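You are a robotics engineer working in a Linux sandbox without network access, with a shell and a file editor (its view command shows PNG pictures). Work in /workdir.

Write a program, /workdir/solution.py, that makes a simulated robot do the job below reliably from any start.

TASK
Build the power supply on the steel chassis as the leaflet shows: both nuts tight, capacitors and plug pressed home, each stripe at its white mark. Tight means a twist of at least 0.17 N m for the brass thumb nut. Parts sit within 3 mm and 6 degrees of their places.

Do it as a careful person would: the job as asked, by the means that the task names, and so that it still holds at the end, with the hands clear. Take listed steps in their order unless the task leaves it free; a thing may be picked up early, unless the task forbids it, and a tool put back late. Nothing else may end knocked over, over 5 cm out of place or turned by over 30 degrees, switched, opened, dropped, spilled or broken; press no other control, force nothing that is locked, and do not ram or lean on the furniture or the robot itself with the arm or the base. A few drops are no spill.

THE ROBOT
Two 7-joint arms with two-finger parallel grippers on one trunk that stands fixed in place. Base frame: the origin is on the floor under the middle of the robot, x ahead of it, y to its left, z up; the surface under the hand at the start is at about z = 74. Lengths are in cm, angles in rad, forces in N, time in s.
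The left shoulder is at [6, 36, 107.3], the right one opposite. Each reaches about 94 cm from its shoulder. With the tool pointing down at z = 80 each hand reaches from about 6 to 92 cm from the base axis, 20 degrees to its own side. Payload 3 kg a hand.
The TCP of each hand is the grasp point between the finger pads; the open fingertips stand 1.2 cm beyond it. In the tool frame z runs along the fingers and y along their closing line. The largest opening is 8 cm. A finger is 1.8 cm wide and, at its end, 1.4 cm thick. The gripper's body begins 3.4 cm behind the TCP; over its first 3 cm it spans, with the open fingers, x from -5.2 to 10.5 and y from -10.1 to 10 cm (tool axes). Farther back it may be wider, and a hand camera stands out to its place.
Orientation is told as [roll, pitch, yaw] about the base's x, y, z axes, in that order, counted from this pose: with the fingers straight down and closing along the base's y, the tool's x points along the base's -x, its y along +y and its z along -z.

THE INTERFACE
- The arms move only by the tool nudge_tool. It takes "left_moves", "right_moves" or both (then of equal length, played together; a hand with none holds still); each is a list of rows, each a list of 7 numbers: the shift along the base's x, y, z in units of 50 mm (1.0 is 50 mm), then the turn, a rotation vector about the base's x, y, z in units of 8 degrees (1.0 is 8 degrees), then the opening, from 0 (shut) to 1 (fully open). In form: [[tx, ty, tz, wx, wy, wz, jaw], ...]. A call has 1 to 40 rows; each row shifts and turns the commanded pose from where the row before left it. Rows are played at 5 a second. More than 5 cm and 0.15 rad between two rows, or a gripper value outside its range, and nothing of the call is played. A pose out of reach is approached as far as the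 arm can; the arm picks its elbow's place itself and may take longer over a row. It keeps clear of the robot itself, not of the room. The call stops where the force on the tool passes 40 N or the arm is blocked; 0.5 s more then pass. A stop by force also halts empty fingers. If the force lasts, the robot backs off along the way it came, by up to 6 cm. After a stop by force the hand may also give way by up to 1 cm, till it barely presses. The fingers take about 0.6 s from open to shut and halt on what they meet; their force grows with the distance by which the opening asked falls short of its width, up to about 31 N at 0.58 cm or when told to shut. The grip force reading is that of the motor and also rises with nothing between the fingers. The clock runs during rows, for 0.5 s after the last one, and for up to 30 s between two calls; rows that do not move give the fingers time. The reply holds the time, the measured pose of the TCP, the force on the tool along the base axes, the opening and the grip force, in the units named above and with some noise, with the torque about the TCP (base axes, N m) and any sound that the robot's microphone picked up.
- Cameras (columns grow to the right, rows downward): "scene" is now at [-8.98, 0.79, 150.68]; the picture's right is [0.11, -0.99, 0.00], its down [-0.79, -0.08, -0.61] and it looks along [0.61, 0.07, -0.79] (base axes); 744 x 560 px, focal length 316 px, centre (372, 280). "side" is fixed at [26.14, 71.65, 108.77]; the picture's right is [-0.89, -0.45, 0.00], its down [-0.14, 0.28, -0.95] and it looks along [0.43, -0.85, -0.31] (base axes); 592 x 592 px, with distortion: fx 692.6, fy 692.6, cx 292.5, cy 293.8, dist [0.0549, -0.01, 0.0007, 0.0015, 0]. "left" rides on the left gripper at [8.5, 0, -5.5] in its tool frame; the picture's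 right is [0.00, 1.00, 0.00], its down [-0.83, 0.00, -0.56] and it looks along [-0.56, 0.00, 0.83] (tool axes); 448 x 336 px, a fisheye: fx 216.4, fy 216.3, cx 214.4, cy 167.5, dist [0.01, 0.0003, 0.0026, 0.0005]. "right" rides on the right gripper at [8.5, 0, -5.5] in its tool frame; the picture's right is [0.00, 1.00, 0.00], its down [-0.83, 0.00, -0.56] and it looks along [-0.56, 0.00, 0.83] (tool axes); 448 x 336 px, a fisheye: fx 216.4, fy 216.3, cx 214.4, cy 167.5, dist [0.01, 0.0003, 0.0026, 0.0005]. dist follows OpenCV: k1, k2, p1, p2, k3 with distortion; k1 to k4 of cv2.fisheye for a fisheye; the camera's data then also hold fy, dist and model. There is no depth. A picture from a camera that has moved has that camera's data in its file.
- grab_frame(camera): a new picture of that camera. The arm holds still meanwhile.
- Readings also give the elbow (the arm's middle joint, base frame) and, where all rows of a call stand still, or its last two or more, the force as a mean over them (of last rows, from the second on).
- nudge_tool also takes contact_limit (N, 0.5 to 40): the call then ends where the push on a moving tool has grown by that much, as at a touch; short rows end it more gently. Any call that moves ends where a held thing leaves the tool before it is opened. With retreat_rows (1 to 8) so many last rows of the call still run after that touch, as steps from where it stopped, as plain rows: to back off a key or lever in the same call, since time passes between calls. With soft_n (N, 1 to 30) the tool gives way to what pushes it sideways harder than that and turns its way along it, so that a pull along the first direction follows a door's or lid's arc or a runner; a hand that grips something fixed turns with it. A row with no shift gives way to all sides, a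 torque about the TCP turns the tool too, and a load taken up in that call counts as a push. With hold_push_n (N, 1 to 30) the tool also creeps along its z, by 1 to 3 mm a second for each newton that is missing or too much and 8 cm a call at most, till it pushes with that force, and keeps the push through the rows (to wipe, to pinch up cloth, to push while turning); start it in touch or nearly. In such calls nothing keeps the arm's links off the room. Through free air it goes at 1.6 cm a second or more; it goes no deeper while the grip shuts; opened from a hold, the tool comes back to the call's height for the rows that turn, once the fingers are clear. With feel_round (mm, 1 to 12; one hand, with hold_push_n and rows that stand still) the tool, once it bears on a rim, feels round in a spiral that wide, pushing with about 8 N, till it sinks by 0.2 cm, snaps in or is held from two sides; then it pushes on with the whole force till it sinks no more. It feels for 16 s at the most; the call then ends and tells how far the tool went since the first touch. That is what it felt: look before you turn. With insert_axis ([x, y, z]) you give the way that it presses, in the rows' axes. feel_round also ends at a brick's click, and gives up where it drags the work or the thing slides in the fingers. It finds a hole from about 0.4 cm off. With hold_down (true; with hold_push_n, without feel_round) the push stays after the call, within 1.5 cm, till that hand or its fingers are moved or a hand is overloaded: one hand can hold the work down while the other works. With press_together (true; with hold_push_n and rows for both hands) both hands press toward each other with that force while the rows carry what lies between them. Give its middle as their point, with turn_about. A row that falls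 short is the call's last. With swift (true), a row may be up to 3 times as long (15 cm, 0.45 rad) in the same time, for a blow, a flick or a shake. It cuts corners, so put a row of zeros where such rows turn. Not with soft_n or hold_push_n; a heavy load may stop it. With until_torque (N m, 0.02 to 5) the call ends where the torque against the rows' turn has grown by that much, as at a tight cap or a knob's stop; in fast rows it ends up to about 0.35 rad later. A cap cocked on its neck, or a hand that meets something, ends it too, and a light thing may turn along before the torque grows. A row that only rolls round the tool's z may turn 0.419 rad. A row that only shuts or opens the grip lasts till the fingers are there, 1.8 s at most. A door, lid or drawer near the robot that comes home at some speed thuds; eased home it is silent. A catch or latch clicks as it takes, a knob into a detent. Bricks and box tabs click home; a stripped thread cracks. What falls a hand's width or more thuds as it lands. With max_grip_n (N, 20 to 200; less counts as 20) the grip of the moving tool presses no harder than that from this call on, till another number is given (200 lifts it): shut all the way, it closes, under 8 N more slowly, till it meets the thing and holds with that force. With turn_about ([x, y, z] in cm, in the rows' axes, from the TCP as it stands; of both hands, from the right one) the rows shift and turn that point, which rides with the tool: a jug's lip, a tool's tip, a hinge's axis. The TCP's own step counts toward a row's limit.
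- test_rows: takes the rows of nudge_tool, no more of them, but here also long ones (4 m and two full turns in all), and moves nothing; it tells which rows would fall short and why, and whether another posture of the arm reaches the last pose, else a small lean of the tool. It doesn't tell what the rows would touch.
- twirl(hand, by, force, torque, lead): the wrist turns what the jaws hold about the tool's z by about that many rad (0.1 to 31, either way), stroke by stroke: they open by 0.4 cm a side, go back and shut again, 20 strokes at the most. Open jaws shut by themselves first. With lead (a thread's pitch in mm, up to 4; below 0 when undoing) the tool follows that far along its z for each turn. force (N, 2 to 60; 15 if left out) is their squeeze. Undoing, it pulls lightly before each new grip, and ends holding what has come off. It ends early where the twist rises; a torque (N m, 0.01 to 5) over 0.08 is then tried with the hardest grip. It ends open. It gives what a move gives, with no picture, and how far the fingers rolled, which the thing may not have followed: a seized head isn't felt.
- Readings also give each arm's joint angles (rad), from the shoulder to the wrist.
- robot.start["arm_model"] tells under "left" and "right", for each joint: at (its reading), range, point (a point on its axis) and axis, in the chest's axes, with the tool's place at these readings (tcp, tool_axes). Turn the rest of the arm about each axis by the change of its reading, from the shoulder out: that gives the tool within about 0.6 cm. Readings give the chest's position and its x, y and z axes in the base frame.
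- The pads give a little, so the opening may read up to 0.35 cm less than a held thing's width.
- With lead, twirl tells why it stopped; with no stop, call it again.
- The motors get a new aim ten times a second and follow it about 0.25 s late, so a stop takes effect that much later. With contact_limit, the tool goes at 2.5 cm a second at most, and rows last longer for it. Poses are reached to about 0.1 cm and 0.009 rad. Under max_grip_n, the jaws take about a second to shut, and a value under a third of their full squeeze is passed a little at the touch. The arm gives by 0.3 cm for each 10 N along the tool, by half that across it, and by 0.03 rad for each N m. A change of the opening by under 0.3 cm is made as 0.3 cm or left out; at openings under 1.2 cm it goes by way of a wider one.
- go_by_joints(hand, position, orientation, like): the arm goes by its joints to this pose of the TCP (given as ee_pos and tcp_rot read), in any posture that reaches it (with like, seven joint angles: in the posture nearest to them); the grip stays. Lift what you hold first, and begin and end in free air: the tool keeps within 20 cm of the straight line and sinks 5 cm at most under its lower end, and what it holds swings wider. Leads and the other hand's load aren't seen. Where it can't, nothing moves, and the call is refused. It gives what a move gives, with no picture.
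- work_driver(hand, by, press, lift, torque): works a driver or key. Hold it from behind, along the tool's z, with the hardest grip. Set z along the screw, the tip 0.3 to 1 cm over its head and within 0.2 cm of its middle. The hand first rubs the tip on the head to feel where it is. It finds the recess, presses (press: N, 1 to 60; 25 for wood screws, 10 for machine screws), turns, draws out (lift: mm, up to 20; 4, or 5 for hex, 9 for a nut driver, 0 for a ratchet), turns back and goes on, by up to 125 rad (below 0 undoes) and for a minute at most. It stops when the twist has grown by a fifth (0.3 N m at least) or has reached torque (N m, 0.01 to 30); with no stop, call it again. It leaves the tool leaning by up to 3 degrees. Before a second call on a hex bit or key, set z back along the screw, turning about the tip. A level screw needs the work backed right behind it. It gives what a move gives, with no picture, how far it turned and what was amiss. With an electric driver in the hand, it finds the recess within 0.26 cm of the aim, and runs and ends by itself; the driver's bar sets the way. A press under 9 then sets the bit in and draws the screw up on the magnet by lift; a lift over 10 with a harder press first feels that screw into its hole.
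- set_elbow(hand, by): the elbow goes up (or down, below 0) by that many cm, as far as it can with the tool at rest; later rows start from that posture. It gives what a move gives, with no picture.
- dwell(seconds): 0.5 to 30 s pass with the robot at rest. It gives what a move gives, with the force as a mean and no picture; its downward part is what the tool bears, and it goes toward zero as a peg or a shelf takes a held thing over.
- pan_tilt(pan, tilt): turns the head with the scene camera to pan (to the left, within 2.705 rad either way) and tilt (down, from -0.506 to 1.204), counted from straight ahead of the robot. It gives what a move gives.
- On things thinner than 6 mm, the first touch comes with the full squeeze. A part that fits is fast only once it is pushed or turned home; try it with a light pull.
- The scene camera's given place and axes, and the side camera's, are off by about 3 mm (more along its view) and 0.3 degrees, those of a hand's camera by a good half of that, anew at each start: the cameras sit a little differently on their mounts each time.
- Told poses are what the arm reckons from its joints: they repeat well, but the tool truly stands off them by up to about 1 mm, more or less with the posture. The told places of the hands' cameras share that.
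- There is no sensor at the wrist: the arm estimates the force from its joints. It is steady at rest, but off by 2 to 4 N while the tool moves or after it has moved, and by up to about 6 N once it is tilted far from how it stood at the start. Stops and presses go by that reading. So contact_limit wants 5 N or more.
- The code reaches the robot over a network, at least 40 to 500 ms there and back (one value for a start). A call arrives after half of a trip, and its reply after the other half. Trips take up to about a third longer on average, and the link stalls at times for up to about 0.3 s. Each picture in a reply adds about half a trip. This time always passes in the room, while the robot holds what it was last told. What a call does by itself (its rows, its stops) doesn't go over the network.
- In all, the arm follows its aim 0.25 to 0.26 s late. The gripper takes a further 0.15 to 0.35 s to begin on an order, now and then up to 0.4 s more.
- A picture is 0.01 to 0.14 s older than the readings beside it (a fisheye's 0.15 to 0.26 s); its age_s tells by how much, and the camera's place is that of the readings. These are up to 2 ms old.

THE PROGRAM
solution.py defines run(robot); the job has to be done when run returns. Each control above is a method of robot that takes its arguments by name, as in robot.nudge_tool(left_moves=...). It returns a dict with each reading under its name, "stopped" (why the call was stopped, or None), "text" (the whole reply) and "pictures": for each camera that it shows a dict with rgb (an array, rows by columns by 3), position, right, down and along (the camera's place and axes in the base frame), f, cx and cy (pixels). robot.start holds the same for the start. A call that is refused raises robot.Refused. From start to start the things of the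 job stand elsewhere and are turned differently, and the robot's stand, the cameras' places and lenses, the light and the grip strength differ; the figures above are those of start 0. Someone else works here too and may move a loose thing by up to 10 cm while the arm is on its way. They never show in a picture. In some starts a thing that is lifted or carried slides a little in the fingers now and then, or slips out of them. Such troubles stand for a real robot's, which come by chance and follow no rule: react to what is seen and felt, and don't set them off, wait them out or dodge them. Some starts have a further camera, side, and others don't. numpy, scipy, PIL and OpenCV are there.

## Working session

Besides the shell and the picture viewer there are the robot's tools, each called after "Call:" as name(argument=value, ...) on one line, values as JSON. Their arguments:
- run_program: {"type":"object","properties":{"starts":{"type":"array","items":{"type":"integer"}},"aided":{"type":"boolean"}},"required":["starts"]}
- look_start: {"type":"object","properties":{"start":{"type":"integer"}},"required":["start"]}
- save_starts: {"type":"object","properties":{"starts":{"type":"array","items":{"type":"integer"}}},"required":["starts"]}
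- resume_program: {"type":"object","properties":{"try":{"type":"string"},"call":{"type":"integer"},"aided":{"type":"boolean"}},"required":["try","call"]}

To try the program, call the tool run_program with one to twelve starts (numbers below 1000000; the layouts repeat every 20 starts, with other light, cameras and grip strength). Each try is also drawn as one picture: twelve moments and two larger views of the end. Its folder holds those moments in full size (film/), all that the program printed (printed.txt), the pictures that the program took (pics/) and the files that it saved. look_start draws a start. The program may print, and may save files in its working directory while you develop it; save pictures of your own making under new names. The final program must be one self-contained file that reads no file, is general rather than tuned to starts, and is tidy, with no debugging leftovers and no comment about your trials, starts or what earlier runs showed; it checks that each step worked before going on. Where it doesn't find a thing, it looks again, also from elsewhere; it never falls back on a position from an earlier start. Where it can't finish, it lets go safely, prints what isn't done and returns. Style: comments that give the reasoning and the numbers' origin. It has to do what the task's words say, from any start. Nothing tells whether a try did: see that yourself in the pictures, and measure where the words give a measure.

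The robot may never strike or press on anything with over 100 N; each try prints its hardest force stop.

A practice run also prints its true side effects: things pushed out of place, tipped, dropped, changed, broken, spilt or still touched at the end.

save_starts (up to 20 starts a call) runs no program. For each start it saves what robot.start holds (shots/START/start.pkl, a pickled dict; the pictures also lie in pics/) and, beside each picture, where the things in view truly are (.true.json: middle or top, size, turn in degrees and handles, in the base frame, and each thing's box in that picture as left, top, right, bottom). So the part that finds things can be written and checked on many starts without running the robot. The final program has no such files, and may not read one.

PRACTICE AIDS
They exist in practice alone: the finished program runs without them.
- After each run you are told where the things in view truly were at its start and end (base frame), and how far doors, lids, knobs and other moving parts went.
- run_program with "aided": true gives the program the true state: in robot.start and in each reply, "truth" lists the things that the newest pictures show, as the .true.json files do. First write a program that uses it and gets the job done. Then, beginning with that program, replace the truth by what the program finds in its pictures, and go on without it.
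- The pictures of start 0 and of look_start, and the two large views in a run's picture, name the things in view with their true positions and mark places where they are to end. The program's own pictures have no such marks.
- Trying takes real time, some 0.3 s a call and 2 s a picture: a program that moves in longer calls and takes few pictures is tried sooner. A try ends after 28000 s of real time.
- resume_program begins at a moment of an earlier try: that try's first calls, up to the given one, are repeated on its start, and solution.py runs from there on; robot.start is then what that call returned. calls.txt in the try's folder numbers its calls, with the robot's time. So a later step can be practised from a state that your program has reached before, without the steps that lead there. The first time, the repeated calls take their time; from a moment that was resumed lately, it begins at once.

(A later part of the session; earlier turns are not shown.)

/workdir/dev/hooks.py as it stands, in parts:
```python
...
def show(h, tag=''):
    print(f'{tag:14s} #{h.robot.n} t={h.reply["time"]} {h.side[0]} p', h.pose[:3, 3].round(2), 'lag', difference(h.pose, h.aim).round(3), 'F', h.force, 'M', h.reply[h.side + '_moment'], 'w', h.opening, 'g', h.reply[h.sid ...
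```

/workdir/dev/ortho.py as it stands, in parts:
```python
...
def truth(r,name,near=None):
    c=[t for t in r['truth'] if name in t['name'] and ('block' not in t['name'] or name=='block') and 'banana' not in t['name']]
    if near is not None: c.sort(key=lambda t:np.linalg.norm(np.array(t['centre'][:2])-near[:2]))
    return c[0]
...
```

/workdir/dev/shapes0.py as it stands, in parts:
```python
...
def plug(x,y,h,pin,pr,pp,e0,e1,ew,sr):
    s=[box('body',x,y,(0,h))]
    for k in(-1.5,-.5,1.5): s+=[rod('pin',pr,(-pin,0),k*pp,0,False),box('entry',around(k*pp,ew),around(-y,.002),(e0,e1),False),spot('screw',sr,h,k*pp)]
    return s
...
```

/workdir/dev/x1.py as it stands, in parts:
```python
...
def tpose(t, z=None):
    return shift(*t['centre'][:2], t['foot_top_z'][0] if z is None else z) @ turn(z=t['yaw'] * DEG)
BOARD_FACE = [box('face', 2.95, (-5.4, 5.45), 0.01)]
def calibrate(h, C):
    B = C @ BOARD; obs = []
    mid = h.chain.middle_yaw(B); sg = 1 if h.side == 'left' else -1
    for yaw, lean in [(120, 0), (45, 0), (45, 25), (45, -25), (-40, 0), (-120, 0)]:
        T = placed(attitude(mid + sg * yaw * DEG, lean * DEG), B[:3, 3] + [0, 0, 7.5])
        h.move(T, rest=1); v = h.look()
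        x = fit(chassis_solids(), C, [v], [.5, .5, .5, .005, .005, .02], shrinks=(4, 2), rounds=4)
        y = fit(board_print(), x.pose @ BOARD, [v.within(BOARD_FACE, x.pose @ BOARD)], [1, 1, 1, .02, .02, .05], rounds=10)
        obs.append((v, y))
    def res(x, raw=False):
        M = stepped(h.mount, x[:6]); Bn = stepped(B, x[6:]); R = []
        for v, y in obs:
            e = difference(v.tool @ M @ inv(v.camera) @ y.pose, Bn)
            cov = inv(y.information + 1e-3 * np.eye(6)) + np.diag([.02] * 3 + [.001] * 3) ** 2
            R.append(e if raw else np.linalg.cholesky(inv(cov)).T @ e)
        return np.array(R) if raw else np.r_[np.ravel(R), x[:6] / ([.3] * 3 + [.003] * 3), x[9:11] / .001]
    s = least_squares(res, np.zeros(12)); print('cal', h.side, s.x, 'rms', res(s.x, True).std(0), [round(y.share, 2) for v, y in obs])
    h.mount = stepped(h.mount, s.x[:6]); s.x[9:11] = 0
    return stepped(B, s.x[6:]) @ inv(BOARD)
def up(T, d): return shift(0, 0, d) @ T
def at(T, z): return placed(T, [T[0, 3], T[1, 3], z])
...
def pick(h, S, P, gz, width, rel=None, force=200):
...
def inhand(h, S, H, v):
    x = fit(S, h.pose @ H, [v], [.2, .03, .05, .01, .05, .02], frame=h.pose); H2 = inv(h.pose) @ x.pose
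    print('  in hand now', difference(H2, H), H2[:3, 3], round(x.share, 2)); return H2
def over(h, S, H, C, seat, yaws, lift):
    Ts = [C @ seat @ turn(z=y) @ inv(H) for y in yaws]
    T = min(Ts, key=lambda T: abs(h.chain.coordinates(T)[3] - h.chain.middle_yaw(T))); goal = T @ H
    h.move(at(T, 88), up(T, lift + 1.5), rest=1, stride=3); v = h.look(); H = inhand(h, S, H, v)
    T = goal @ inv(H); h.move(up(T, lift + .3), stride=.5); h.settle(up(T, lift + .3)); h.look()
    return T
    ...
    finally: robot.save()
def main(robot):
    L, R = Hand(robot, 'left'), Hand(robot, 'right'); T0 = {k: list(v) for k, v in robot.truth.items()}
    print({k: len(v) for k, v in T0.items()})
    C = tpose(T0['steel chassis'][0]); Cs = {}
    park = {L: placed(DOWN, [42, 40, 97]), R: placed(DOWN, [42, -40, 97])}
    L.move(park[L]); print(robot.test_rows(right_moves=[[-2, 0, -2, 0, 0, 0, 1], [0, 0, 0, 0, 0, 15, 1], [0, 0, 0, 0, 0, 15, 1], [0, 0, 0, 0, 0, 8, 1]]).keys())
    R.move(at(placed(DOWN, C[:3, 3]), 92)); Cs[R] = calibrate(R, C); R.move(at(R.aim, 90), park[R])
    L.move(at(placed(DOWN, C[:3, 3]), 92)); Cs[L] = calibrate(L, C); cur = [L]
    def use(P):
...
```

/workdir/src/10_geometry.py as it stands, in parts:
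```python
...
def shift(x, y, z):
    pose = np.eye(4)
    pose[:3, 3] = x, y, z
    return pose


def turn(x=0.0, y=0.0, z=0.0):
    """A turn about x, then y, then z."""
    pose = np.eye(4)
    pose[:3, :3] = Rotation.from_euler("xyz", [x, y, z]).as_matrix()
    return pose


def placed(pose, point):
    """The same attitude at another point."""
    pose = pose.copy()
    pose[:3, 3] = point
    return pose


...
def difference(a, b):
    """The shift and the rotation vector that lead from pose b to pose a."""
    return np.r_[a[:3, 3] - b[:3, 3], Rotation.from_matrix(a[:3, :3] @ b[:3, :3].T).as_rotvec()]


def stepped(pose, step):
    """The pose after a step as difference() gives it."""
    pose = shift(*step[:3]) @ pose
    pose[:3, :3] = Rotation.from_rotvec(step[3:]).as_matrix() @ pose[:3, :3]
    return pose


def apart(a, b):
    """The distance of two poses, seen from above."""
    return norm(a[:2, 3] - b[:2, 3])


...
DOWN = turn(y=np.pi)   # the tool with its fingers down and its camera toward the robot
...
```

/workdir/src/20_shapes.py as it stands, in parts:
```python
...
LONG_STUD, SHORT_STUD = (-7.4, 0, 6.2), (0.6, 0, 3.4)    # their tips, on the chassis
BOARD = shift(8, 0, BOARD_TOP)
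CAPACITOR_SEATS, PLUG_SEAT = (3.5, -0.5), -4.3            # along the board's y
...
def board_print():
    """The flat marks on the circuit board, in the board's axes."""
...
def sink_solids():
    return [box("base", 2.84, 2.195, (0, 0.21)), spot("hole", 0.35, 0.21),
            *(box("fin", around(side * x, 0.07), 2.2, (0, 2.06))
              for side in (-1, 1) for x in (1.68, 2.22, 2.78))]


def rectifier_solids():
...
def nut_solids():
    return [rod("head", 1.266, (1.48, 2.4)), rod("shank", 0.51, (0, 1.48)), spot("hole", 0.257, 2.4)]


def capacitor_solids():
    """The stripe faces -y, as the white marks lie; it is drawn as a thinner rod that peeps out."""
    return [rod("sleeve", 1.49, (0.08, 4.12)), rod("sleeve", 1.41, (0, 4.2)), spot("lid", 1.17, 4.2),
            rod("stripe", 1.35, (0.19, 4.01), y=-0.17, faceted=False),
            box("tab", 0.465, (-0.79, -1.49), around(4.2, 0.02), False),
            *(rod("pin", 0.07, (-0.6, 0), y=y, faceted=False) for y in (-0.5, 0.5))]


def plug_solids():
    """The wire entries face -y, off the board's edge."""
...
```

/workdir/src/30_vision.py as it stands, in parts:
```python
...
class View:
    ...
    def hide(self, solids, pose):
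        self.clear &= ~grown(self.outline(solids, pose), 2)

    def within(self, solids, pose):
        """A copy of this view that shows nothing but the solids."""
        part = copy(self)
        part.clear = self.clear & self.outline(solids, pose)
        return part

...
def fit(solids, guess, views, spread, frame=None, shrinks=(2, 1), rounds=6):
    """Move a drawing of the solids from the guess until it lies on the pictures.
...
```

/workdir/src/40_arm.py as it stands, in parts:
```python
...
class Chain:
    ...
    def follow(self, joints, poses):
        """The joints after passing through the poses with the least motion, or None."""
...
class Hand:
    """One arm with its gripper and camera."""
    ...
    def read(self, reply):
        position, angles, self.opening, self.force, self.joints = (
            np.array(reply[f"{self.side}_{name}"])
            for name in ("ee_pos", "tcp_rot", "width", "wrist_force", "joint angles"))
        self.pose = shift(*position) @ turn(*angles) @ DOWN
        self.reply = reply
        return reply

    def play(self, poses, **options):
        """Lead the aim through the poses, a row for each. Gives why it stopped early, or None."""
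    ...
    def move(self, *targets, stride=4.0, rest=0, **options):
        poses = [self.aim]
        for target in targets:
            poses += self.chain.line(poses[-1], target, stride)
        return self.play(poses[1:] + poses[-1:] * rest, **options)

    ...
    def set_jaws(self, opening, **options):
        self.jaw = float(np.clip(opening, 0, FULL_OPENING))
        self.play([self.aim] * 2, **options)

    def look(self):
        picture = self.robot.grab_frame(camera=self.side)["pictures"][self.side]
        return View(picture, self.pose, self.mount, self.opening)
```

```bash
cd /workdir && python3 - <<'E'
s=open('dev/x1.py').read()
head=s[:s.index('def main(robot)')]
head=head.replace("[(120, 0), (45, 0), (45, 25), (45, -25), (-40, 0), (-120, 0)]","[(120, 0), (45, 15), (45, -30), (0, 0), (-100, 0)]")
open('dev/xlib.py','w').write(head+'''
def settle(h, target, within=0.025):
    tr = []
    for _ in range(8):
        miss = difference(target, h.pose); tr.append(round(float(norm(miss[:2])), 3))
        if norm(miss[:2]) < within and abs(miss[2]) < .08: break
        miss[3:] = 0
        if abs(miss[2]) < .08: miss[2] = 0
        h.play([stepped(h.aim, .8 * miss)])
    print('  settle', tr, difference(target, h.pose))
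Hand.settle = settle
def tidy(h):
    q = h.joints.copy(); 
    for i in range(12):
        q[2] *= .6; q = h.chain.follow(q, [h.pose])
    T = h.aim
    h.read(h.robot.go_by_joints(hand=h.side, position=T[:3, 3].tolist(), orientation=Rotation.from_matrix((T @ DOWN)[:3, :3]).as_euler('xyz').tolist(), like=q.tolist())); print('tidy', q, h.joints, difference(h.pose, T), h.reply['time'])
def near(robot, T): print('  ', [(u['name'], u['centre'], u['yaw'], u['tilt']) for u in robot.fresh if 'yaw' in u and (apart(tpose(u), T) < 3 or 'chassis' in u['name'])])
''')
E
cat > dev/x2.py <<'E'
def profile(h, T, n, step=.1, fmax=30):
    f0 = h.force.copy()
    for i in range(n):
        h.play([up(h.aim, -step)] * 2); print('    ', (h.pose[:3, 3] - T[:3, 3]).round(2), (h.force - f0).round(1), h.opening)
        if (h.force - f0)[2] > fmax: break
def main(robot):
    L, R = Hand(robot, 'left'), Hand(robot, 'right'); T0 = {k: list(v) for k, v in robot.truth.items()}
    C = tpose(T0['steel chassis'][0]); h = R
    L.move(placed(DOWN, [42, 40, 97]))
    R.move(at(placed(DOWN, C[:3, 3]), 92)); C = calibrate(R, C); R.move(at(R.aim, 90), placed(DOWN, [50, -15, 92])); tidy(R); dz = C[2, 3] - 74
    caps = [t for t in T0['blue capacitor'] if not t['tilt']]; plug = T0['orange terminal plug'][0]
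    def board():
        v = h.look(); B = C @ BOARD; v.hide(S, h.pose @ H)
        y = fit(board_print(), B, [v.within(BOARD_FACE, B)], [.3, .3, .01, 0, 0, .003], rounds=10); print('  board', difference(y.pose, B), y.share); return y.pose @ inv(BOARD)
    todo = [(t, capacitor_solids(), 3.6, 3, y) for t, y in zip(caps, CAPACITOR_SEATS)]
    if not plug['tilt']: todo.append((plug, plug_solids(), 1.6, 2.4, PLUG_SEAT))
    for k, (t, S, gz, w, y) in enumerate(todo):
        print('==', t['name']); P = tpose(t, 75.4 + dz) @ turn(z=np.pi)
        H = pick(h, S, P, gz, w, np.pi / 2); seat = BOARD @ shift(0, y, 0)
        T = C @ seat @ inv(H); h.move(at(T, 88), up(T, 3), rest=1); C = board(); inhand(h, S, H, h.look())
        T = C @ seat @ shift(.1 * k, 0, 0) @ inv(H); h.move(up(T, .9), stride=.5); h.settle(up(T, .9)); h.look()
        profile(h, T, 8, fmax=10); h.look(); near(robot, T)
        if h.pose[2, 3] - T[2, 3] > .45:
            h.play([h.aim] * 5, hold_push_n=12, feel_round=3); h.aim = h.pose; show(h, 'felt'); print('  short by', (h.pose[:3, 3] - T[:3, 3]).round(2))
        profile(h, T, 14); h.look(); near(robot, T)
        h.move(h.pose); h.set_jaws(w + 1); h.move(up(h.aim, 5), stride=1, rest=1); v = h.look(); near(robot, T)
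        x = fit(S, C @ seat, [v], [.03, .03, .5, .02, .02, .05]); print('  seated', difference(x.pose, C @ seat), x.share)
    if len(todo) < 2:
      for name, S, gz, w, rel, z, yaws in [('finned heat sink', sink_solids(), 1.5, 5.7, np.pi / 2, 1.6, [0, np.pi]), ('square rectifier', rectifier_solids(), 1.35, 2.85, 0, 1.81, [0, np.pi])]:
        t = T0[name][0]; print('==', name); P = up(tpose(t), dz); stud = SHORT_STUD
        H = pick(h, S, P, gz, w, rel)
        T = over(h, S, H, C, shift(stud[0], 0, z), yaws, stud[2] - z); show(h, 'over')
        h.move(up(h.aim, -(stud[2] - z + .3)), stride=.25, contact_limit=6); show(h, 'down'); print('  short by', (h.pose[2, 3] - T[2, 3]).round(2))
        if h.pose[2, 3] - T[2, 3] > stud[2] - z - .3:
            h.play([h.aim] * 5, hold_push_n=8, feel_round=4); h.aim = h.pose; show(h, 'felt'); print('  short by', (h.pose[:3, 3] - T[:3, 3]).round(2))
        h.look(); h.set_jaws(w + 1.); h.move(up(h.aim, 5), stride=1, rest=1); h.look(); near(robot, T)
      t = T0['brass thumb nut'][0]; print('== nut'); P = up(tpose(t), dz); S = nut_solids()
      H = pick(h, S, P, 2.3, 2.5); tidy(h)
      T = over(h, S, H, C, shift(*SHORT_STUD), np.arange(4) * np.pi / 2, 0); show(h, 'over')
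      profile(h, T, 8, fmax=5); h.look(); near(robot, T)
      for i in range(4):
        r = h.read(robot.twirl(hand=h.side, by=31, torque=.22, lead=.8, force=20)); h.aim = h.pose; h.jaw = float(h.opening); show(h, 'twirl'); print(h.joints); h.look(); near(robot, T)
        if r['stopped']: break
      h.move(T, rest=1); h.settle(up(T, -.3)); h.set_jaws(0); h.play([h.aim] * 2); show(h, 'grip')
      for i in range(10):
        h.play([h.aim @ turn(z=.01)] * 2); print('    ', h.reply['right_tcp_rot'], h.reply['right_moment'])
      h.set_jaws(4); h.move(up(h.aim, 6), rest=1); h.look(); near(robot, T)
E
cat src/10_geometry.py src/20_shapes.py src/30_vision.py src/40_arm.py dev/hooks.py dev/xlib.py dev/x2.py > solution.py; python3 -c "import solution"
```

```text
(no output)
```

Call:
run_program(starts=[6,5,3,16], aided=true)

```text
start 6: the program ran to its end; ended at 167 s after 115 calls; force stops 0; side effects: none; picture: runs/008_start6/film.png
truly, at the start (base frame, cm): steel chassis middle [56.5, 12.5, 77.1], turned -15.0 degrees; rubber disc middle [47.3, 28.0, 76.3], turned 87.0 degrees; rubber disc middle [54.3, 27.6, 76.3], turned 87.0 degrees; steel disc middle [61.3, 27.3, 76.3], turned 87.0 degrees; ring transformer middle [52.1, -2.1, 75.5], turned 34.0 degrees; finned heat sink middle [62.8, -8.4, 75.0], turned -58.0 degrees; square rectifier middle [34.7, -19.7, 74.9], turned -79.0 degrees; brass thumb nut middle [39.7, -0.6, 75.2], turned 79.0 degrees; brass thumb nut middle [35.2, -5.7, 75.2], turned 129.0 degrees; blue capacitor middle [60.7, -20.1, 77.2], turned 89.0 degrees; blue capacitor middle [54.7, -20.0, 77.2], turned 89.0 degrees; orange terminal plug middle [49.7, -9.7, 74.7], turned -117.0 degrees; capacitor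 block middle [54.7, -20.0, 74.7], turned -91.0 degrees; blue banana plug middle [55.7, -35.6, 74.6], turned 90.0 degrees; peg board middle [54.3, 27.6, 75.3], turned -93.0 degrees; blue banana plug middle [55.7, -40.8, 74.6], turned 90.0 degrees
truly, at the end (base frame, cm): steel chassis middle [56.6, 12.3, 77.1], turned -16.0 degrees; rubber disc middle [47.3, 28.0, 76.3], turned 87.0 degrees; rubber disc middle [54.3, 27.6, 76.3], turned 87.0 degrees; steel disc middle [61.3, 27.3, 76.3], turned 87.0 degrees; ring transformer middle [52.1, -2.1, 75.5], turned 34.0 degrees; finned heat sink middle [62.8, -8.4, 75.0], turned -58.0 degrees; square rectifier middle [34.7, -19.7, 74.9], turned -79.0 degrees; brass thumb nut middle [39.7, -0.6, 75.2], turned 79.0 degrees; brass thumb nut middle [35.2, -5.7, 75.2], turned 129.0 degrees; blue capacitor middle [65.2, 13.5, 78.2], turned 164.0 degrees; blue capacitor middle [64.2, 9.7, 78.2], turned 164.0 degrees; orange terminal plug middle [49.7, -9.7, 74.7], turned -117.0 degrees; leaflet middle [80.0, 5.0, 87.3], turned -90.0 degrees; peg board middle [54.3, 27.6, 75.3], turned -93.0 degrees; brown mailer right inner wall middle [47.5, 47.1, 74.1], turned to 0.0 degrees (shut 90.0, open 0.0); brown mailer right wall top middle [47.5, 51.0, 74.1], turned to 0.0 degrees (shut 90.0, open 0.0)
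truly, parts that move: brown mailer right inner wall turns from 90 (shut) to 0 (open) degrees: 0 at the start, 0 to 0 on the way, 0 at the end; brown mailer right wall top turns from 90 (shut) to 0 (open) degrees: 0 at the start, 0 to 0 on the way, 0 at the end; brown mailer right outer wall turns from 90 (shut) to 0 (open) degrees: -0 at the start, -0 to -0 on the way, -0 at the end
0.026  0.092  0.007 -0.007  0.008]
at grasp       #71 t=105.5 r p [ 54.68 -20.    78.94] lag [ 0.109 -0.216 -0.47  -0.007  0.007 -0.008] F [-2.4 -0.2 -0.5] M [0.0, -0.3, 0.04] w 5.42 g 0.1
shut           #73 t=108.0 r p [ 54.68 -20.    78.94] lag [ 0.109 -0.216 -0.47  -0.007  0.007 -0.008] F [-2.5 -0.2 -0.2] M [-0.03, -0.3, 0.06] w 2.92 g 26.7
  in hand [-0.055 -0.013  0.015  0.    -0.    -0.007] 0.66
lifted         #76 t=110.8 r p [ 54.67 -19.95  87.56] lag [ 0.099 -0.166 -0.44  -0.007  0.007 -0.01 ] F [-0.1  0.2 -0.7] M [0.12, -0.1, 0.05] w 2.96 g 25.5
  board [-0.101  0.021 -0.001 -0.    -0.    -0.002] 0.8388670893666955
  in hand now [-0.029  0.043  0.055 -0.013  0.008 -0.003] [-0.161  0.081  3.577] 0.61
  settle [0.212, 0.034, 0.032, 0.089, 0.031, 0.024] [ 0.021 -0.012  0.032  0.008  0.009  0.005]
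     [-0.02  0.01  0.88] [-0.2  0.   0. ] 2.96
     [-0.03 -0.06  0.75] [-0.2  1.9  1. ] 2.96
     [-0.03 -0.06  0.73] [-0.4  0.9  2.1] 2.96
     [-0.03 -0.06  0.7 ] [-0.7  0.2  3.7] 2.96
     [-0.03 -0.05  0.7 ] [-1.6 -0.6  6.2] 2.96
     [-0.03 -0.05  0.7 ] [-2.4 -1.4  7.9] 2.96
     [-0.03 -0.05  0.7 ] [-3.  -1.9  9.8] 2.96
     [-0.02 -0.05  0.7 ] [-3.6 -2.5 11.2] 2.96
   [('steel chassis', [56.4, 12.5, 77.1], -15.0, 0), ('blue capacitor', [64.0, 9.9, 78.8], 165.0, 1)]
   [96 nudge_tool t=147.5] None | the right tool went since the first touch: [0.09, -0.2, -0.47] / heard: snap
felt           #96 t=147.5 r p [64.14  9.64 80.16] lag [0. 0. 0. 0. 0. 0.] F [-6.8  6.3  8.9] M [0.11, 0.3, 0.21] w 2.92 g 26.3
  short by [ 0.08 -0.23  0.22]
     [ 0.09 -0.23  0.22] [-3.3 -2.2  3. ] 2.92
     [ 0.08 -0.23  0.22] [-1.9 -2.3  4.3] 2.92
     [ 0.1  -0.23  0.21] [-4.8 -3.5  6.5] 2.92
     [ 0.08 -0.23  0.17] [-3.2 -3.1  6.5] 2.92
     [ 0.07 -0.21  0.14] [-3.1 -3.   6.9] 2.92
     [ 0.08 -0.24  0.09] [-3.5 -3.4  7.9] 2.92
     [ 0.08 -0.24  0.09] [-4.1 -3.8  9.1] 2.92
     [ 0.08 -0.24  0.09] [-4.9 -4.4 10.7] 2.92
     [ 0.08 -0.24  0.08] [-5.9 -5.2 12.6] 2.92
     [ 0.08 -0.24  0.08] [-8.5 -7.8 16.2] 2.92
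     [ 0.08 -0.24  0.08] [-8.6 -7.8 17.8] 2.92
     [ 0.08 -0.24  0.08] [-6.  -5.5 16.3] 2.92
     [ 0.08 -0.24  0.08] [-10.2  -8.8  20.3] 2.92
     [ 0.08 -0.23  0.08] [-8.2 -7.5 20.8] 2.92
   [('steel chassis', [56.6, 12.3, 77.1], -16.0, 0), ('blue capacitor', [64.2, 9.7, 78.2], 164.0, 0)]
   [('steel chassis', [56.6, 12.3, 77.1], -16.0, 0), ('blue capacitor', [64.2, 9.7, 78.2], 164.0, 0)]
  seated [ 0.1   -0.049 -0.089  0.033  0.027  0.041] 0.49290928514137133

start 5: the program ran to its end; ended at 278 s after 179 calls; force stops 6, the hardest at 115 N; side effects: none; picture: runs/008_start5/film.png
truly, at the start (base frame, cm): steel chassis middle [51.4, 4.7, 77.1], turned -169.0 degrees; rubber disc middle [40.2, 27.4, 76.3], turned 82.0 degrees; rubber disc middle [47.2, 26.4, 76.3], turned 82.0 degrees; steel disc middle [54.1, 25.5, 76.3], turned 82.0 degrees; ring transformer middle [37.2, -10.6, 75.5], turned -161.0 degrees; finned heat sink middle [28.8, 17.7, 75.0], turned 111.0 degrees; square rectifier middle [61.6, -7.9, 74.9], turned 91.0 degrees; brass thumb nut middle [30.8, -0.7, 75.2], turned -65.0 degrees; brass thumb nut middle [38.1, -30.1, 75.2], turned -15.0 degrees; blue capacitor middle [55.1, -10.4, 75.5], turned 101.0 degrees; blue capacitor middle [49.7, -28.5, 75.5], turned -140.0 degrees; orange terminal plug middle [43.5, -20.5, 75.9], turned 90.0 degrees; peg board middle [47.2, 26.4, 75.3], turned -98.0 degrees; capacitor block middle [49.3, -20.5, 74.7], turned -90.0 degrees; leaflet middle [75.0, 0.0, 87.3], turned -90.0 degrees; brown mailer right inner wall middle [42.6, 42.1, 74.1], turned to 0.0 degrees (shut 90.0, open 0.0)
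truly, at the end (base frame, cm): steel chassis middle [51.1, 4.5, 77.1], turned -169.0 degrees; rubber disc middle [40.2, 27.4, 76.3], turned 82.0 degrees; rubber disc middle [47.2, 26.4, 76.3], turned 82.0 degrees; steel disc middle [54.1, 25.5, 76.3], turned 82.0 degrees; ring transformer middle [37.2, -10.6, 75.5], turned -161.0 degrees; finned heat sink middle [50.6, 4.3, 76.6], turned 16.0 degrees; square rectifier middle [54.2, 1.0, 76.5], turned 21.0 degrees; brass thumb nut middle [54.4, 1.7, 78.0], turned -118.0 degrees; brass thumb nut middle [38.1, -30.1, 75.2], turned -15.0 degrees; blue capacitor middle [55.1, -10.4, 75.5], turned 101.0 degrees; blue capacitor middle [49.7, -28.5, 75.5], turned -140.0 degrees; orange terminal plug middle [42.5, 7.1, 77.0], turned 11.0 degrees; brown mailer right inner wall middle [42.6, 42.1, 74.1], turned to 0.0 degrees (shut 90.0, open 0.0); brown mailer right wall top middle [42.6, 46.0, 74.1], turned to 0.0 degrees (shut 90.0, open 0.0); leaflet middle [75.4, 0.2, 87.3], turned -90.0 degrees; peg board middle [47.2, 26.4, 75.3], turned -98.0 degrees
truly, parts that move: brown mailer right inner wall turns from 90 (shut) to 0 (open) degrees: 0 at the start, 0 to 0 on the way, 0 at the end; brown mailer right wall top turns from 90 (shut) to 0 (open) degrees: 0 at the start, 0 to 0 on the way, 0 at the end; brown mailer right outer wall turns from 90 (shut) to 0 (open) degrees: -0 at the start, -0 to -0 on the way, -0 at the end
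   [160 twirl t=257.0] the grip shut on nothing | stops so far: 6, the hardest at 115 N / fingers rolled: 2.967 / strokes: 2 / stopped: the grip shut on nothing
twirl          #160 t=257.0 r p [50.78  4.18 79.49] lag [0. 0. 0. 0. 0. 0.] F [ 0.7  1.4 -0.5] M [-0.19, -0.19, 0.08] w 0.0 g 6.4
[ 0.607  0.597  0.119  2.007 -0.094  0.541 -0.707]
   [('steel chassis', [51.1, 4.5, 77.1], -169.0, 0), ('finned heat sink', [50.6, 4.3, 76.6], 16.0, 0)]
   [162 nudge_tool t=258.7] None | stops so far: 6, the hardest at 115 N
   [163 nudge_tool t=259.7] None | stops so far: 6, the hardest at 115 N
   [164 nudge_tool t=260.6] None | stops so far: 6, the hardest at 115 N
  settle [0.033, 0.029, 0.018] [-0.002  0.018 -0.014 -0.    -0.001  0.001]
   [165 nudge_tool t=261.8] None | stops so far: 6, the hardest at 115 N
   [166 nudge_tool t=263.0] None | stops so far: 6, the hardest at 115 N
grip           #166 t=263.0 r p [50.78  4.42 79.56] lag [ 0.046 -0.049  0.057  0.     0.001 -0.001] F [0.1 2.5 0.5] M [-0.26, -0.14, 0.06] w 0.0 g 5.5
   [167 nudge_tool t=264.1] None | stops so far: 6, the hardest at 115 N
     [0.012, -0.014, 1.311] [-0.17, -0.26, 0.01]
   [168 nudge_tool t=265.3] None | stops so far: 6, the hardest at 115 N
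     [0.012, -0.014, 1.302] [-0.25, -0.2, 0.04]
   [169 nudge_tool t=266.5] None | stops so far: 6, the hardest at 115 N
     [0.012, -0.014, 1.294] [-0.21, -0.21, 0.06]
   [170 nudge_tool t=267.6] None | stops so far: 6, the hardest at 115 N
     [0.012, -0.014, 1.285] [-0.34, -0.13, 0.03]
   [171 nudge_tool t=268.8] None | stops so far: 6, the hardest at 115 N
     [0.014, -0.014, 1.269] [-0.21, -0.42, 0.12]
   [172 nudge_tool t=269.9] None | stops so far: 6, the hardest at 115 N
     [0.014, -0.014, 1.26] [-0.18, -0.25, 0.07]
   [173 nudge_tool t=271.1] None | stops so far: 6, the hardest at 115 N
     [0.014, -0.014, 1.252] [-0.12, -0.28, 0.07]
   [174 nudge_tool t=272.3] None | stops so far: 6, the hardest at 115 N
     [0.014, -0.014, 1.243] [-0.2, -0.23, 0.08]
   [175 nudge_tool t=273.4] None | stops so far: 6, the hardest at 115 N
     [0.014, -0.014, 1.234] [-0.26, -0.21, 0.1]
   [176 nudge_tool t=274.6] None | stops so far: 6, the hardest at 115 N
     [0.012, -0.014, 1.218] [-0.2, -0.24, 0.17]
   [177 nudge_tool t=276.5] None | stops so far: 6, the hardest at 115 N
   [178 nudge_tool t=277.9] None | stops so far: 6, the hardest at 115 N
   [('steel chassis', [51.1, 4.5, 77.1], -169.0, 0), ('finned heat sink', [50.6, 4.3, 76.6], 16.0, 0)]

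start 3: the program ran to its end; ended at 309 s after 188 calls; force stops 1, the hardest at 53 N; side effects: none; picture: runs/008_start3/film.png
truly, at the start (base frame, cm): steel chassis middle [47.3, 5.0, 77.1], turned -90.0 degrees; rubber disc middle [41.5, 25.4, 76.3], turned 116.0 degrees; rubber disc middle [47.8, 28.5, 76.3], turned 116.0 degrees; steel disc middle [54.0, 31.6, 76.3], turned 116.0 degrees; ring transformer middle [29.6, 21.0, 75.5], turned 1.0 degrees; finned heat sink middle [32.7, -2.7, 75.0], turned 160.0 degrees; square rectifier middle [59.1, 15.5, 74.9], turned -75.0 degrees; brass thumb nut middle [36.9, -13.3, 75.2], turned -169.0 degrees; brass thumb nut middle [31.1, -11.4, 75.2], turned 117.0 degrees; blue capacitor middle [57.5, -12.9, 77.2], turned 83.0 degrees; blue capacitor middle [52.2, -22.0, 75.5], turned 139.0 degrees; orange terminal plug middle [39.3, -24.6, 74.7], turned 152.0 degrees; capacitor block middle [51.6, -12.2, 74.7], turned -97.0 degrees; peg board middle [47.8, 28.5, 75.3], turned -64.0 degrees; leaflet middle [74.6, 8.4, 87.3], turned -90.0 degrees; brown mailer right inner wall middle [42.5, 47.1, 74.1], turned to 0.0 degrees (shut 90.0, open 0.0)
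truly, at the end (base frame, cm): steel chassis middle [47.2, 4.3, 77.1], turned -91.0 degrees; rubber disc middle [41.5, 25.4, 76.3], turned 116.0 degrees; rubber disc middle [47.8, 28.5, 76.3], turned 116.0 degrees; steel disc middle [54.0, 31.6, 76.3], turned 116.0 degrees; ring transformer middle [29.6, 21.0, 75.5], turned 1.0 degrees; finned heat sink middle [47.3, 3.7, 76.6], turned -88.0 degrees; square rectifier middle [55.9, 23.1, 74.9], turned -119.0 degrees; brass thumb nut middle [49.7, 3.6, 76.8], turned 72.0 degrees; brass thumb nut middle [31.1, -11.4, 75.2], turned 117.0 degrees; blue capacitor middle [50.7, -3.8, 78.2], turned 89.0 degrees; blue capacitor middle [52.2, -22.0, 75.5], turned 139.0 degrees; orange terminal plug middle [39.3, -24.6, 74.7], turned 152.0 degrees; capacitor block middle [51.6, -12.2, 74.7], turned -97.0 degrees; brown mailer right inner wall middle [42.5, 47.1, 74.1], turned to 0.0 degrees (shut 90.0, open 0.0); brown mailer right wall top middle [42.5, 51.0, 74.1], turned to 0.0 degrees (shut 90.0, open 0.0); peg board middle [47.8, 28.5, 75.3], turned -64.0 degrees
truly, parts that move: brown mailer right inner wall turns from 90 (shut) to 0 (open) degrees: 0 at the start, 0 to 0 on the way, 0 at the end; brown mailer right wall top turns from 90 (shut) to 0 (open) degrees: 0 at the start, 0 to 0 on the way, 0 at the end
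 N
   [166 nudge_tool t=284.8] None | stops so far: 1, the hardest at 53 N
   [167 nudge_tool t=285.7] None | stops so far: 1, the hardest at 53 N
   [168 nudge_tool t=286.6] None | stops so far: 1, the hardest at 53 N
   [169 nudge_tool t=287.6] None | stops so far: 1, the hardest at 53 N
   [170 nudge_tool t=288.5] None | stops so far: 1, the hardest at 53 N
   [171 nudge_tool t=289.5] None | stops so far: 1, the hardest at 53 N
   [172 nudge_tool t=290.4] None | stops so far: 1, the hardest at 53 N
   [173 nudge_tool t=291.4] None | stops so far: 1, the hardest at 53 N
  settle [0.078, 0.045, 0.031, 0.081, 0.081, 0.081, 0.081, 0.081] [-0.046 -0.057 -0.226 -0.005  0.008 -0.003]
   [174 nudge_tool t=292.5] None | stops so far: 1, the hardest at 53 N
   [175 nudge_tool t=293.6] None | stops so far: 1, the hardest at 53 N
grip           #175 t=293.6 r p [47.39  4.52 79.59] lag [ 0.314  0.41   1.496  0.005 -0.008  0.003] F [ 0.5 -0.4 29.3] M [-0.24, 0.29, -0.03] w 0.0 g 32.8
   [176 nudge_tool t=294.8] None | stops so far: 1, the hardest at 53 N
     [-0.012, -0.017, 1.351] [-0.18, 0.18, 0.01]
   [177 nudge_tool t=295.9] None | stops so far: 1, the hardest at 53 N
     [-0.014, -0.021, 1.344] [-0.21, 0.2, 0.01]
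   [178 nudge_tool t=297.1] None | stops so far: 1, the hardest at 53 N
     [-0.012, -0.017, 1.332] [-0.26, 0.01, -0.02]
   [179 nudge_tool t=298.2] None | stops so far: 1, the hardest at 53 N
     [-0.014, -0.021, 1.325] [-0.32, -0.03, -0.04]
   [180 nudge_tool t=299.4] None | stops so far: 1, the hardest at 53 N
     [-0.014, -0.021, 1.313] [-0.07, 0.0, 0.01]
   [181 nudge_tool t=300.5] None | stops so far: 1, the hardest at 53 N
     [-0.008, -0.023, 1.304] [-0.05, 0.1, -0.02]
   [182 nudge_tool t=301.7] None | stops so far: 1, the hardest at 53 N
     [-0.012, -0.019, 1.295] [-0.14, 0.16, 0.01]
   [183 nudge_tool t=302.8] None | stops so far: 1, the hardest at 53 N
     [-0.005, -0.019, 1.288] [-0.22, -0.04, -0.03]
   [184 nudge_tool t=304.0] None | stops so far: 1, the hardest at 53 N
     [-0.012, -0.017, 1.274] [-0.13, 0.09, -0.07]
   [185 nudge_tool t=305.1] None | stops so far: 1, the hardest at 53 N
     [-0.005, -0.017, 1.265] [-0.17, 0.02, -0.05]
   [186 nudge_tool t=307.2] None | stops so far: 1, the hardest at 53 N
   [187 nudge_tool t=308.5] None | stops so far: 1, the hardest at 53 N
   [('steel chassis', [47.2, 4.3, 77.1], -91.0, 0), ('finned heat sink', [47.3, 3.7, 76.6], -88.0, 0), ('brass thumb nut', [49.7, 3.6, 76.8], 72.0, 90)]

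start 16: the program ran to its end; ended at 176 s after 124 calls; force stops 0; side effects: none; picture: runs/008_start16/film.png
truly, at the start (base frame, cm): steel chassis middle [59.8, 3.6, 77.1], turned 108.0 degrees; rubber disc middle [52.5, 23.2, 76.3], turned 107.0 degrees; rubber disc middle [59.2, 25.2, 76.3], turned 107.0 degrees; steel disc middle [65.9, 27.3, 76.3], turned 107.0 degrees; ring transformer middle [40.8, 24.3, 75.5], turned 18.0 degrees; finned heat sink middle [45.7, 3.3, 75.0], turned -10.0 degrees; square rectifier middle [51.0, -32.1, 74.9], turned -60.0 degrees; brass thumb nut middle [44.4, -4.3, 75.2], turned -124.0 degrees; brass thumb nut middle [45.4, -28.3, 75.2], turned 81.0 degrees; blue capacitor middle [66.5, -18.4, 77.2], turned 101.0 degrees; blue capacitor middle [60.6, -19.6, 77.2], turned 101.0 degrees; orange terminal plug middle [41.9, -19.5, 74.7], turned -124.0 degrees; peg board middle [59.2, 25.2, 75.3], turned -73.0 degrees; blue banana plug middle [60.7, -40.6, 74.6], turned 90.0 degrees; leaflet middle [83.6, -3.3, 87.3], turned -87.0 degrees; capacitor block middle [60.6, -19.6, 74.7], turned -79.0 degrees
truly, at the end (base frame, cm): steel chassis middle [59.9, 3.0, 77.1], turned 110.0 degrees; rubber disc middle [52.5, 23.2, 76.3], turned 107.0 degrees; rubber disc middle [59.2, 25.2, 76.3], turned 107.0 degrees; steel disc middle [65.9, 27.3, 76.3], turned 107.0 degrees; ring transformer middle [40.8, 24.3, 75.5], turned 18.0 degrees; finned heat sink middle [45.7, 3.3, 75.0], turned -10.0 degrees; square rectifier middle [51.0, -32.1, 74.9], turned -60.0 degrees; brass thumb nut middle [44.4, -4.3, 75.2], turned -124.0 degrees; brass thumb nut middle [45.4, -28.3, 75.2], turned 81.0 degrees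; blue capacitor middle [53.9, 9.4, 78.2], turned -70.0 degrees; blue capacitor middle [57.8, 10.8, 78.3], turned -70.0 degrees; orange terminal plug middle [41.9, -19.5, 74.7], turned -124.0 degrees; peg board middle [59.2, 25.2, 75.3], turned -73.0 degrees; brown mailer right inner wall middle [52.5, 42.1, 74.1], turned to 0.0 degrees (shut 90.0, open 0.0); brown mailer right front ear middle [43.1, 51.4, 74.1], turned to -0.0 degrees (shut 90.0, open 0.0); brown mailer right wall top middle [52.5, 46.0, 74.1], turned to 0.0 degrees (shut 90.0, open 0.0)
truly, parts that move: brown mailer right inner wall turns from 90 (shut) to 0 (open) degrees: 0 at the start, 0 to 0 on the way, 0 at the end; brown mailer right front ear turns from 90 (shut) to 0 (open) degrees: -0 at the start, -0 to -0 on the way, -0 at the end; brown mailer right wall top turns from 90 (shut) to 0 (open) degrees: 0 at the start, 0 to 0 on the way, 0 at the end; brown mailer right outer wall turns from 90 (shut) to 0 (open) degrees: -0 at the start, -0 to -0 on the way, -0 at the end
 -0.43   0.009 -0.007  0.018] F [-0.5  1.2  0.6] M [-0.25, -0.05, 0.06] w 2.88 g 38.2
  in hand [-0.033 -0.001  0.008 -0.     0.    -0.002] 0.56
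lifted         #82 t=118.7 r p [ 60.57 -19.62  87.58] lag [-0.204  0.01  -0.42   0.009 -0.007  0.016] F [-1.   1.9 -0.1] M [-0.18, 0.04, -0.06] w 2.91 g 38.2
  board [ 0.007 -0.285  0.001  0.     0.     0.004] 0.6834006053163366
  in hand now [-0.005  0.015  0.002 -0.001  0.006 -0.014] [0.003 0.002 3.613] 0.56
  settle [0.078, 0.07, 0.121, 0.076, 0.086, 0.068, 0.048, 0.041] [ 0.028 -0.029  0.058  0.007 -0.007 -0.015]
     [ 0.01 -0.04  0.77] [ 0.7 -1.  -0.6] 2.88
     [ 0.02 -0.04  0.73] [ 0.1 -1.   1.7] 2.88
     [ 0.02 -0.04  0.66] [-0.2 -0.7  2.4] 2.88
     [ 0.04 -0.05  0.62] [-0.2 -0.7  4. ] 2.88
     [ 0.04 -0.05  0.62] [-0.9 -1.2  5.4] 2.88
     [ 0.04 -0.04  0.6 ] [-1.1 -1.6  7. ] 2.88
     [ 0.05 -0.03  0.53] [-1.4 -1.8  8.1] 2.88
     [ 0.03 -0.03  0.53] [-0.1 -2.   8.5] 2.88
   [('steel chassis', [59.9, 3.4, 77.1], 108.0, 0), ('blue capacitor', [57.9, 11.2, 78.7], -71.0, 1)]
   [105 nudge_tool t=158.1] stopped in row 5 (right hand): it sank and bears again, or is held from two sides; the commanded pose is now the measured one | the right tool went since the first touch: [-0.04, -0.34, -0.42] / heard: snap / stopped in row 5 (right hand): it sank and bears again, or is held from two sides; the commanded pose is now the measured one
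felt           #105 t=158.1 r p [57.85 10.83 80.11] lag [0. 0. 0. 0. 0. 0.] F [0.8 0.8 0.7] M [0.04, 0.09, -0.18] w 2.91 g 38.4
  short by [ 0.01 -0.36  0.1 ]
     [ 0.01 -0.36  0.1 ] [-0.7 -0.5  1.7] 2.91
     [ 0.01 -0.36  0.1 ] [-1.4 -1.3  3.8] 2.91
     [ 0.01 -0.35  0.1 ] [-2.1 -2.   5.7] 2.91
     [ 0.01 -0.35  0.1 ] [-2.7 -2.7  7.6] 2.91
     [ 0.02 -0.35  0.1 ] [-3.3 -3.4  9.6] 2.91
     [ 0.02 -0.35  0.09] [-3.8 -4.1 11.6] 2.91
     [ 0.04 -0.34  0.09] [-4.1 -4.4 13.1] 2.91
     [ 0.06 -0.31  0.09] [-4.4 -5.1 15.1] 2.91
     [ 0.06 -0.3   0.08] [-3.8 -5.8 16.9] 2.91
     [ 0.06 -0.3   0.08] [-3.9 -5.8 16.8] 2.91
     [ 0.05 -0.3   0.08] [-4.5 -6.6 18.8] 2.91
     [ 0.05 -0.3   0.08] [-5.2 -7.4 20.8] 2.91
     [ 0.05 -0.3   0.08] [-6.  -8.1 22.7] 2.91
     [ 0.05 -0.3   0.08] [-6.7 -8.7 24.7] 2.91
   [('steel chassis', [59.9, 3.0, 77.1], 110.0, 0), ('blue capacitor', [57.8, 10.8, 78.3], -70.0, 4)]
   [('steel chassis', [59.9, 3.0, 77.1], 110.0, 0), ('blue capacitor', [57.8, 10.8, 78.3], -70.0, 4)]
  seated [ 0.025 -0.079  0.161  0.013  0.027 -0.011] 0.5190991864387814
```

```bash
cd /workdir; grep -v "None | stops so far" runs/008_start5/printed.txt | cut -c1-200 | head -84
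```

```text
cal right [-0.164 -0.253  0.198  0.    -0.    -0.002 -0.005  0.007  0.067  0.     0.     0.   ] rms [0.013 0.013 0.015 0.001 0.003 0.002] [np.float64(0.87), np.float64(0.88), np.float64(0.85), np.floa
tidy [ 0.378  0.059  0.064  2.434 -0.002  0.647  0.45 ] [ 0.293  0.063  0.152  2.431 -0.021  0.649  0.463] [ 0.01  -0.02  -0.03  -0.004  0.    -0.003] 29.9
== orange terminal plug
  fit [-0.045 -0.008  0.01   0.    -0.     0.   ] 0.81
  settle [0.015] [ 0.015  0.002 -0.013  0.004 -0.     0.003]
at grasp       #17 t=34.8 r p [ 43.44 -20.51  77.09] lag [-0.015 -0.002  0.013 -0.004  0.    -0.003] F [-1.1  1.6  2.1] M [-0.17, -0.3, 0.14] w 4.81 g 0.0
shut           #19 t=37.4 r p [ 43.43 -20.51  77.09] lag [-0.025 -0.002  0.013 -0.004  0.    -0.003] F [-1.2  1.5  2.2] M [-0.17, -0.31, 0.14] w 2.32 g 30.8
  in hand [-0.034 -0.015  0.007  0.     0.     0.001] 0.59
lifted         #22 t=40.7 r p [ 43.35 -20.5   88.  ] lag [-0.105  0.008  0.    -0.004  0.    -0.003] F [ 0.3  2.8 -0.1] M [-0.3, -0.06, -0.03] w 2.32 g 30.9
  board [ 0.007 -0.014 -0.001  0.     0.     0.   ] 0.782876359332943
  in hand now [-0.032  0.002  0.006 -0.001 -0.008 -0.002] [-0.092 -0.004  1.626] 0.67
  settle [0.028, 0.049, 0.048, 0.057, 0.069, 0.12, 0.04, 0.03] [-0.052 -0.022  0.056 -0.005 -0.002 -0.   ]
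     [0.04 0.03 0.8 ] [0.4 0.8 1.2] 2.32
     [0.04 0.03 0.75] [0.7 0.3 2.6] 2.32
     [0.06 0.01 0.67] [ 0.4 -0.5  4.2] 2.32
     [0.06 0.01 0.65] [-0.1 -1.1  5.8] 2.32
     [0.06 0.01 0.65] [-1.2 -2.3  8.8] 2.32
     [0.06 0.01 0.65] [-1.9 -2.9 11.1] 2.32
   [('steel chassis', [51.4, 4.7, 77.1], -169.0, 0), ('orange terminal plug', [42.8, 7.4, 77.6], 11.0, 0)]
   [43 nudge_tool t=71.3] stopped in row 5 (right hand): it sank and bears again, or is held from two sides; the commanded pose is now the measured one | the right tool went since the first touch: [-0
felt           #43 t=71.3 r p [42.47  7.07 78.55] lag [0. 0. 0. 0. 0. 0.] F [2.3 2.6 1.8] M [-0.29, 0.1, 0.22] w 2.35 g 31.4
  short by [-0.26 -0.38  0.46]
     [-0.26 -0.38  0.46] [-0.3 -0.4  1.4] 2.35
     [-0.26 -0.38  0.46] [-0.8 -1.1  3.9] 2.35
     [-0.25 -0.38  0.46] [-1.5 -2.1  6.2] 2.35
     [-0.25 -0.38  0.46] [-2.1 -2.8  8.7] 2.35
     [-0.25 -0.38  0.44] [-2.6 -3.3 10.7] 2.35
     [-0.26 -0.37  0.38] [-2.9 -3.8 12.3] 2.35
     [-0.26 -0.37  0.37] [-3.4 -4.3 13.5] 2.35
     [-0.25 -0.37  0.33] [-3.2 -4.6 15. ] 2.35
     [-0.24 -0.38  0.33] [-4.3 -5.8 18.4] 2.35
     [-0.24 -0.37  0.17] [-3.8 -5.1 16.7] 2.35
   [54 nudge_tool t=84.2] None | heard: snap
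     [-0.24 -0.37  0.08] [-3.6 -5.2 16.3] 2.35
     [-0.22 -0.35  0.01] [-3.7 -5.2 16.2] 2.35
     [-0.22 -0.35  0.  ] [-4.2 -5.6 18.3] 2.35
     [-0.21 -0.33 -0.02] [-4.5 -6.  20.3] 2.35
   [('steel chassis', [51.2, 4.4, 77.1], -168.0, 0), ('orange terminal plug', [42.5, 7.0, 77.0], 11.0, 1)]
   [('steel chassis', [51.2, 4.4, 77.1], -168.0, 0), ('orange terminal plug', [42.5, 7.0, 77.0], 12.0, 1)]
  seated [-0.121 -0.063  0.384 -0.004 -0.073  0.067] 0.755651365932205
== finned heat sink
  fit [-0.     0.058  0.013 -0.     0.    -0.002] 0.75
  settle [0.08, 0.066, 0.049, 0.049, 0.058, 0.038, 0.071, 0.031] [ 0.02   0.008  0.04   0.006  0.002 -0.002]
at grasp       #74 t=113.8 r p [28.78 17.75 75.54] lag [ 0.031  0.035 -0.04  -0.006 -0.002  0.002] F [1.5 1.2 2.1] M [-0.17, 0.04, 0.02] w 8.0 g 0.0
shut           #76 t=117.1 r p [28.78 17.75 75.54] lag [ 0.031  0.035 -0.04  -0.006 -0.002  0.002] F [1.7 1.1 2. ] M [-0.16, 0.06, 0.02] w 5.71 g 30.3
  in hand [-0.006  0.    -0.013  0.     0.    -0.001] 0.78
lifted         #79 t=120.9 r p [28.81 17.75 88.03] lag [ 0.061  0.035  0.03  -0.006 -0.002  0.002] F [ 1.3  3.5 -0.9] M [-0.43, 0.06, 0.12] w 5.71 g 31.1
  in hand now [-0.016  0.004 -0.011  0.002 -0.005  0.004] [-0.001 -0.005  1.435] 0.77
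  settle [0.103, 0.021] [-0.002 -0.021  0.011 -0.005  0.    -0.   ]
over           #84 t=128.2 r p [50.82  4.61 79.19] lag [ 0.084  0.03  -0.011  0.005 -0.     0.   ] F [0.2 0.9 0.7] M [-0.15, -0.19, -0.09] w 5.71 g 31.0
   [85 nudge_tool t=130.2] stopped in row 4 (right hand): the force on the tool changed by as much as was asked; the commanded pose now lies on the row's line, as far along as the tool got | stopped i
down           #85 t=130.2 r p [50.87  4.64 78.98] lag [0. 0. 0. 0. 0. 0.] F [0.4 1.8 1.3] M [-0.21, -0.08, 0.1] w 5.71 g 31.2
  short by 1.88
   [86 nudge_tool t=135.2] stopped in row 5 (right hand): it sank and bears again, or is held from two sides; the commanded pose is now the measured one | the right tool went since the first touch: [-
felt           #86 t=135.2 r p [50.59  4.39 77.14] lag [0. 0. 0. 0. 0. 0.] F [1.4 2.  3.5] M [-0.29, 0.01, -0.02] w 5.71 g 30.7
  short by [-0.23 -0.2   0.04]
   [('steel chassis', [50.8, 4.4, 77.1], -169.0, 0), ('finned heat sink', [50.2, 4.3, 76.6], 11.0, 0)]
== square rectifier
   [91 nudge_tool t=142.3] stopped in row 11 (right hand): the force on the tool passed its limit at 40 N (the readings are from after the stop); the commanded pose is now the measured one | stops so 
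  fit [-0.052 -0.025  0.003  0.     0.    -0.007] 0.87
   [93 nudge_tool t=144.2] stopped in row 3 (right hand): the force on the tool changed by as much as was asked; the commanded pose now lies on the row's line, as far along as the tool got | stops so 
   [94 nudge_tool t=145.3] stopped in row 1 (right hand): the force on the tool passed its limit at 115 N (the readings are from after the stop); the commanded pose is now the measured one | stops so 
   [95 nudge_tool t=146.4] stopped in row 1 (right hand): the force on the tool passed its limit at 51 N (the readings are from after the stop); the commanded pose is now the measured one | stops so f
   [96 nudge_tool t=147.7] stopped in row 1 (right hand): the force on the tool passed its limit at 61 N (the readings are from after the stop); the commanded pose is now the measured one | stops so f
   [97 nudge_tool t=148.9] stopped in row 1 (right hand): the force on the tool passed its limit at 72 N (the readings are from after the stop); the commanded pose is now the measured one | stops so f
   [101 nudge_tool t=153.4] stopped in row 1 (right hand): the force on the tool passed its limit at 47 N (the readings are from after the stop); the commanded pose is now the measured one | stops so 
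  settle [0.097, 0.545, 0.649, 0.363, 0.305, 0.225, 0.225, 0.225] [-0.092 -0.215 -0.77  -0.03   0.239  0.022]
at grasp       #101 t=153.4 r p [61.64 -7.71 76.19] lag [0. 0. 0. 0. 0. 0.] F [-4.1  1.3  4.2] M [-0.29, -0.13, 0.13] w 5.19 g 0.2
shut           #103 t=156.8 r p [61.81 -7.66 76.53] lag [ 0.17   0.05   0.34   0.009  0.002 -0.004] F [ 1.5  0.8 11.2] M [0.01, -0.09, -0.05] w 2.2 g 30.9
  in hand [ 0.098  0.112 -0.028 -0.003 -0.016 -0.066] 0.24
lifted         #106 t=160.3 r p [61.6  -7.74 87.95] lag [-0.04  -0.03  -0.05  -0.002  0.009  0.   ] F [ 1.6  3.3 -0.9] M [-0.3, 0.07, -0.1] w 2.2 g 30.8
  in hand now [ 0.174  0.003 -0.045  0.     0.114  0.01 ] [0.636 0.942 2.245] 0.04
  settle [0.049, 0.058, 0.057, 0.057, 0.049, 0.049, 0.029, 0.017] [-0.002 -0.017 -0.072 -0.018  0.007 -0.006]
over           #117 t=173.1 r p [51.14  4.26 80.31] lag [ 0.035  0.289  0.539  0.018 -0.007  0.006] F [ 0.5  3.4 14.8] M [-0.07, -0.05, -0.07] w 2.17 g 29.4
   [118 nudge_tool t=174.8] stopped in row 3 (right hand): the force on the tool changed by as much as was asked; the commanded pose now lies on the row's line, as far along as the tool got | stops so
down           #118 t=174.8 r p [51.13  4.19 80.33] lag [0. 0. 0. 0. 0. 0.] F [-0.1  2.2  1.2] M [-0.16, -0.11, -0.08] w 2.17 g 29.8
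  short by 1.98
   [119 nudge_tool t=189.3] stopped in row 5 (right hand): it sank and bears again, or is held from two sides; the commanded pose is now the measured one | the right tool went since the first touch: [
felt           #119 t=189.3 r p [51.41  3.37 79.96] lag [0. 0. 0. 0. 0. 0.] F [0.  1.8 1.7] M [-0.24, -0.04, -0.02] w 2.12 g 28.9
  short by [ 0.27 -0.87  1.61]
   [('steel chassis', [51.1, 4.5, 77.1], -169.0, 0), ('finned heat sink', [50.6, 4.3, 76.6], 13.0, 0), ('square rectifier', [51.1, 2.4, 76.8], 14.0, 0)]
== nut
  fit [ 0.022 -0.004  0.001 -0.     0.    -0.   ] 0.85
  settle [0.041, 0.039, 0.066, 0.058, 0.11, 0.076, 0.05, 0.041] [ 0.072 -0.044 -0.022 -0.     0.    -0.002]
```

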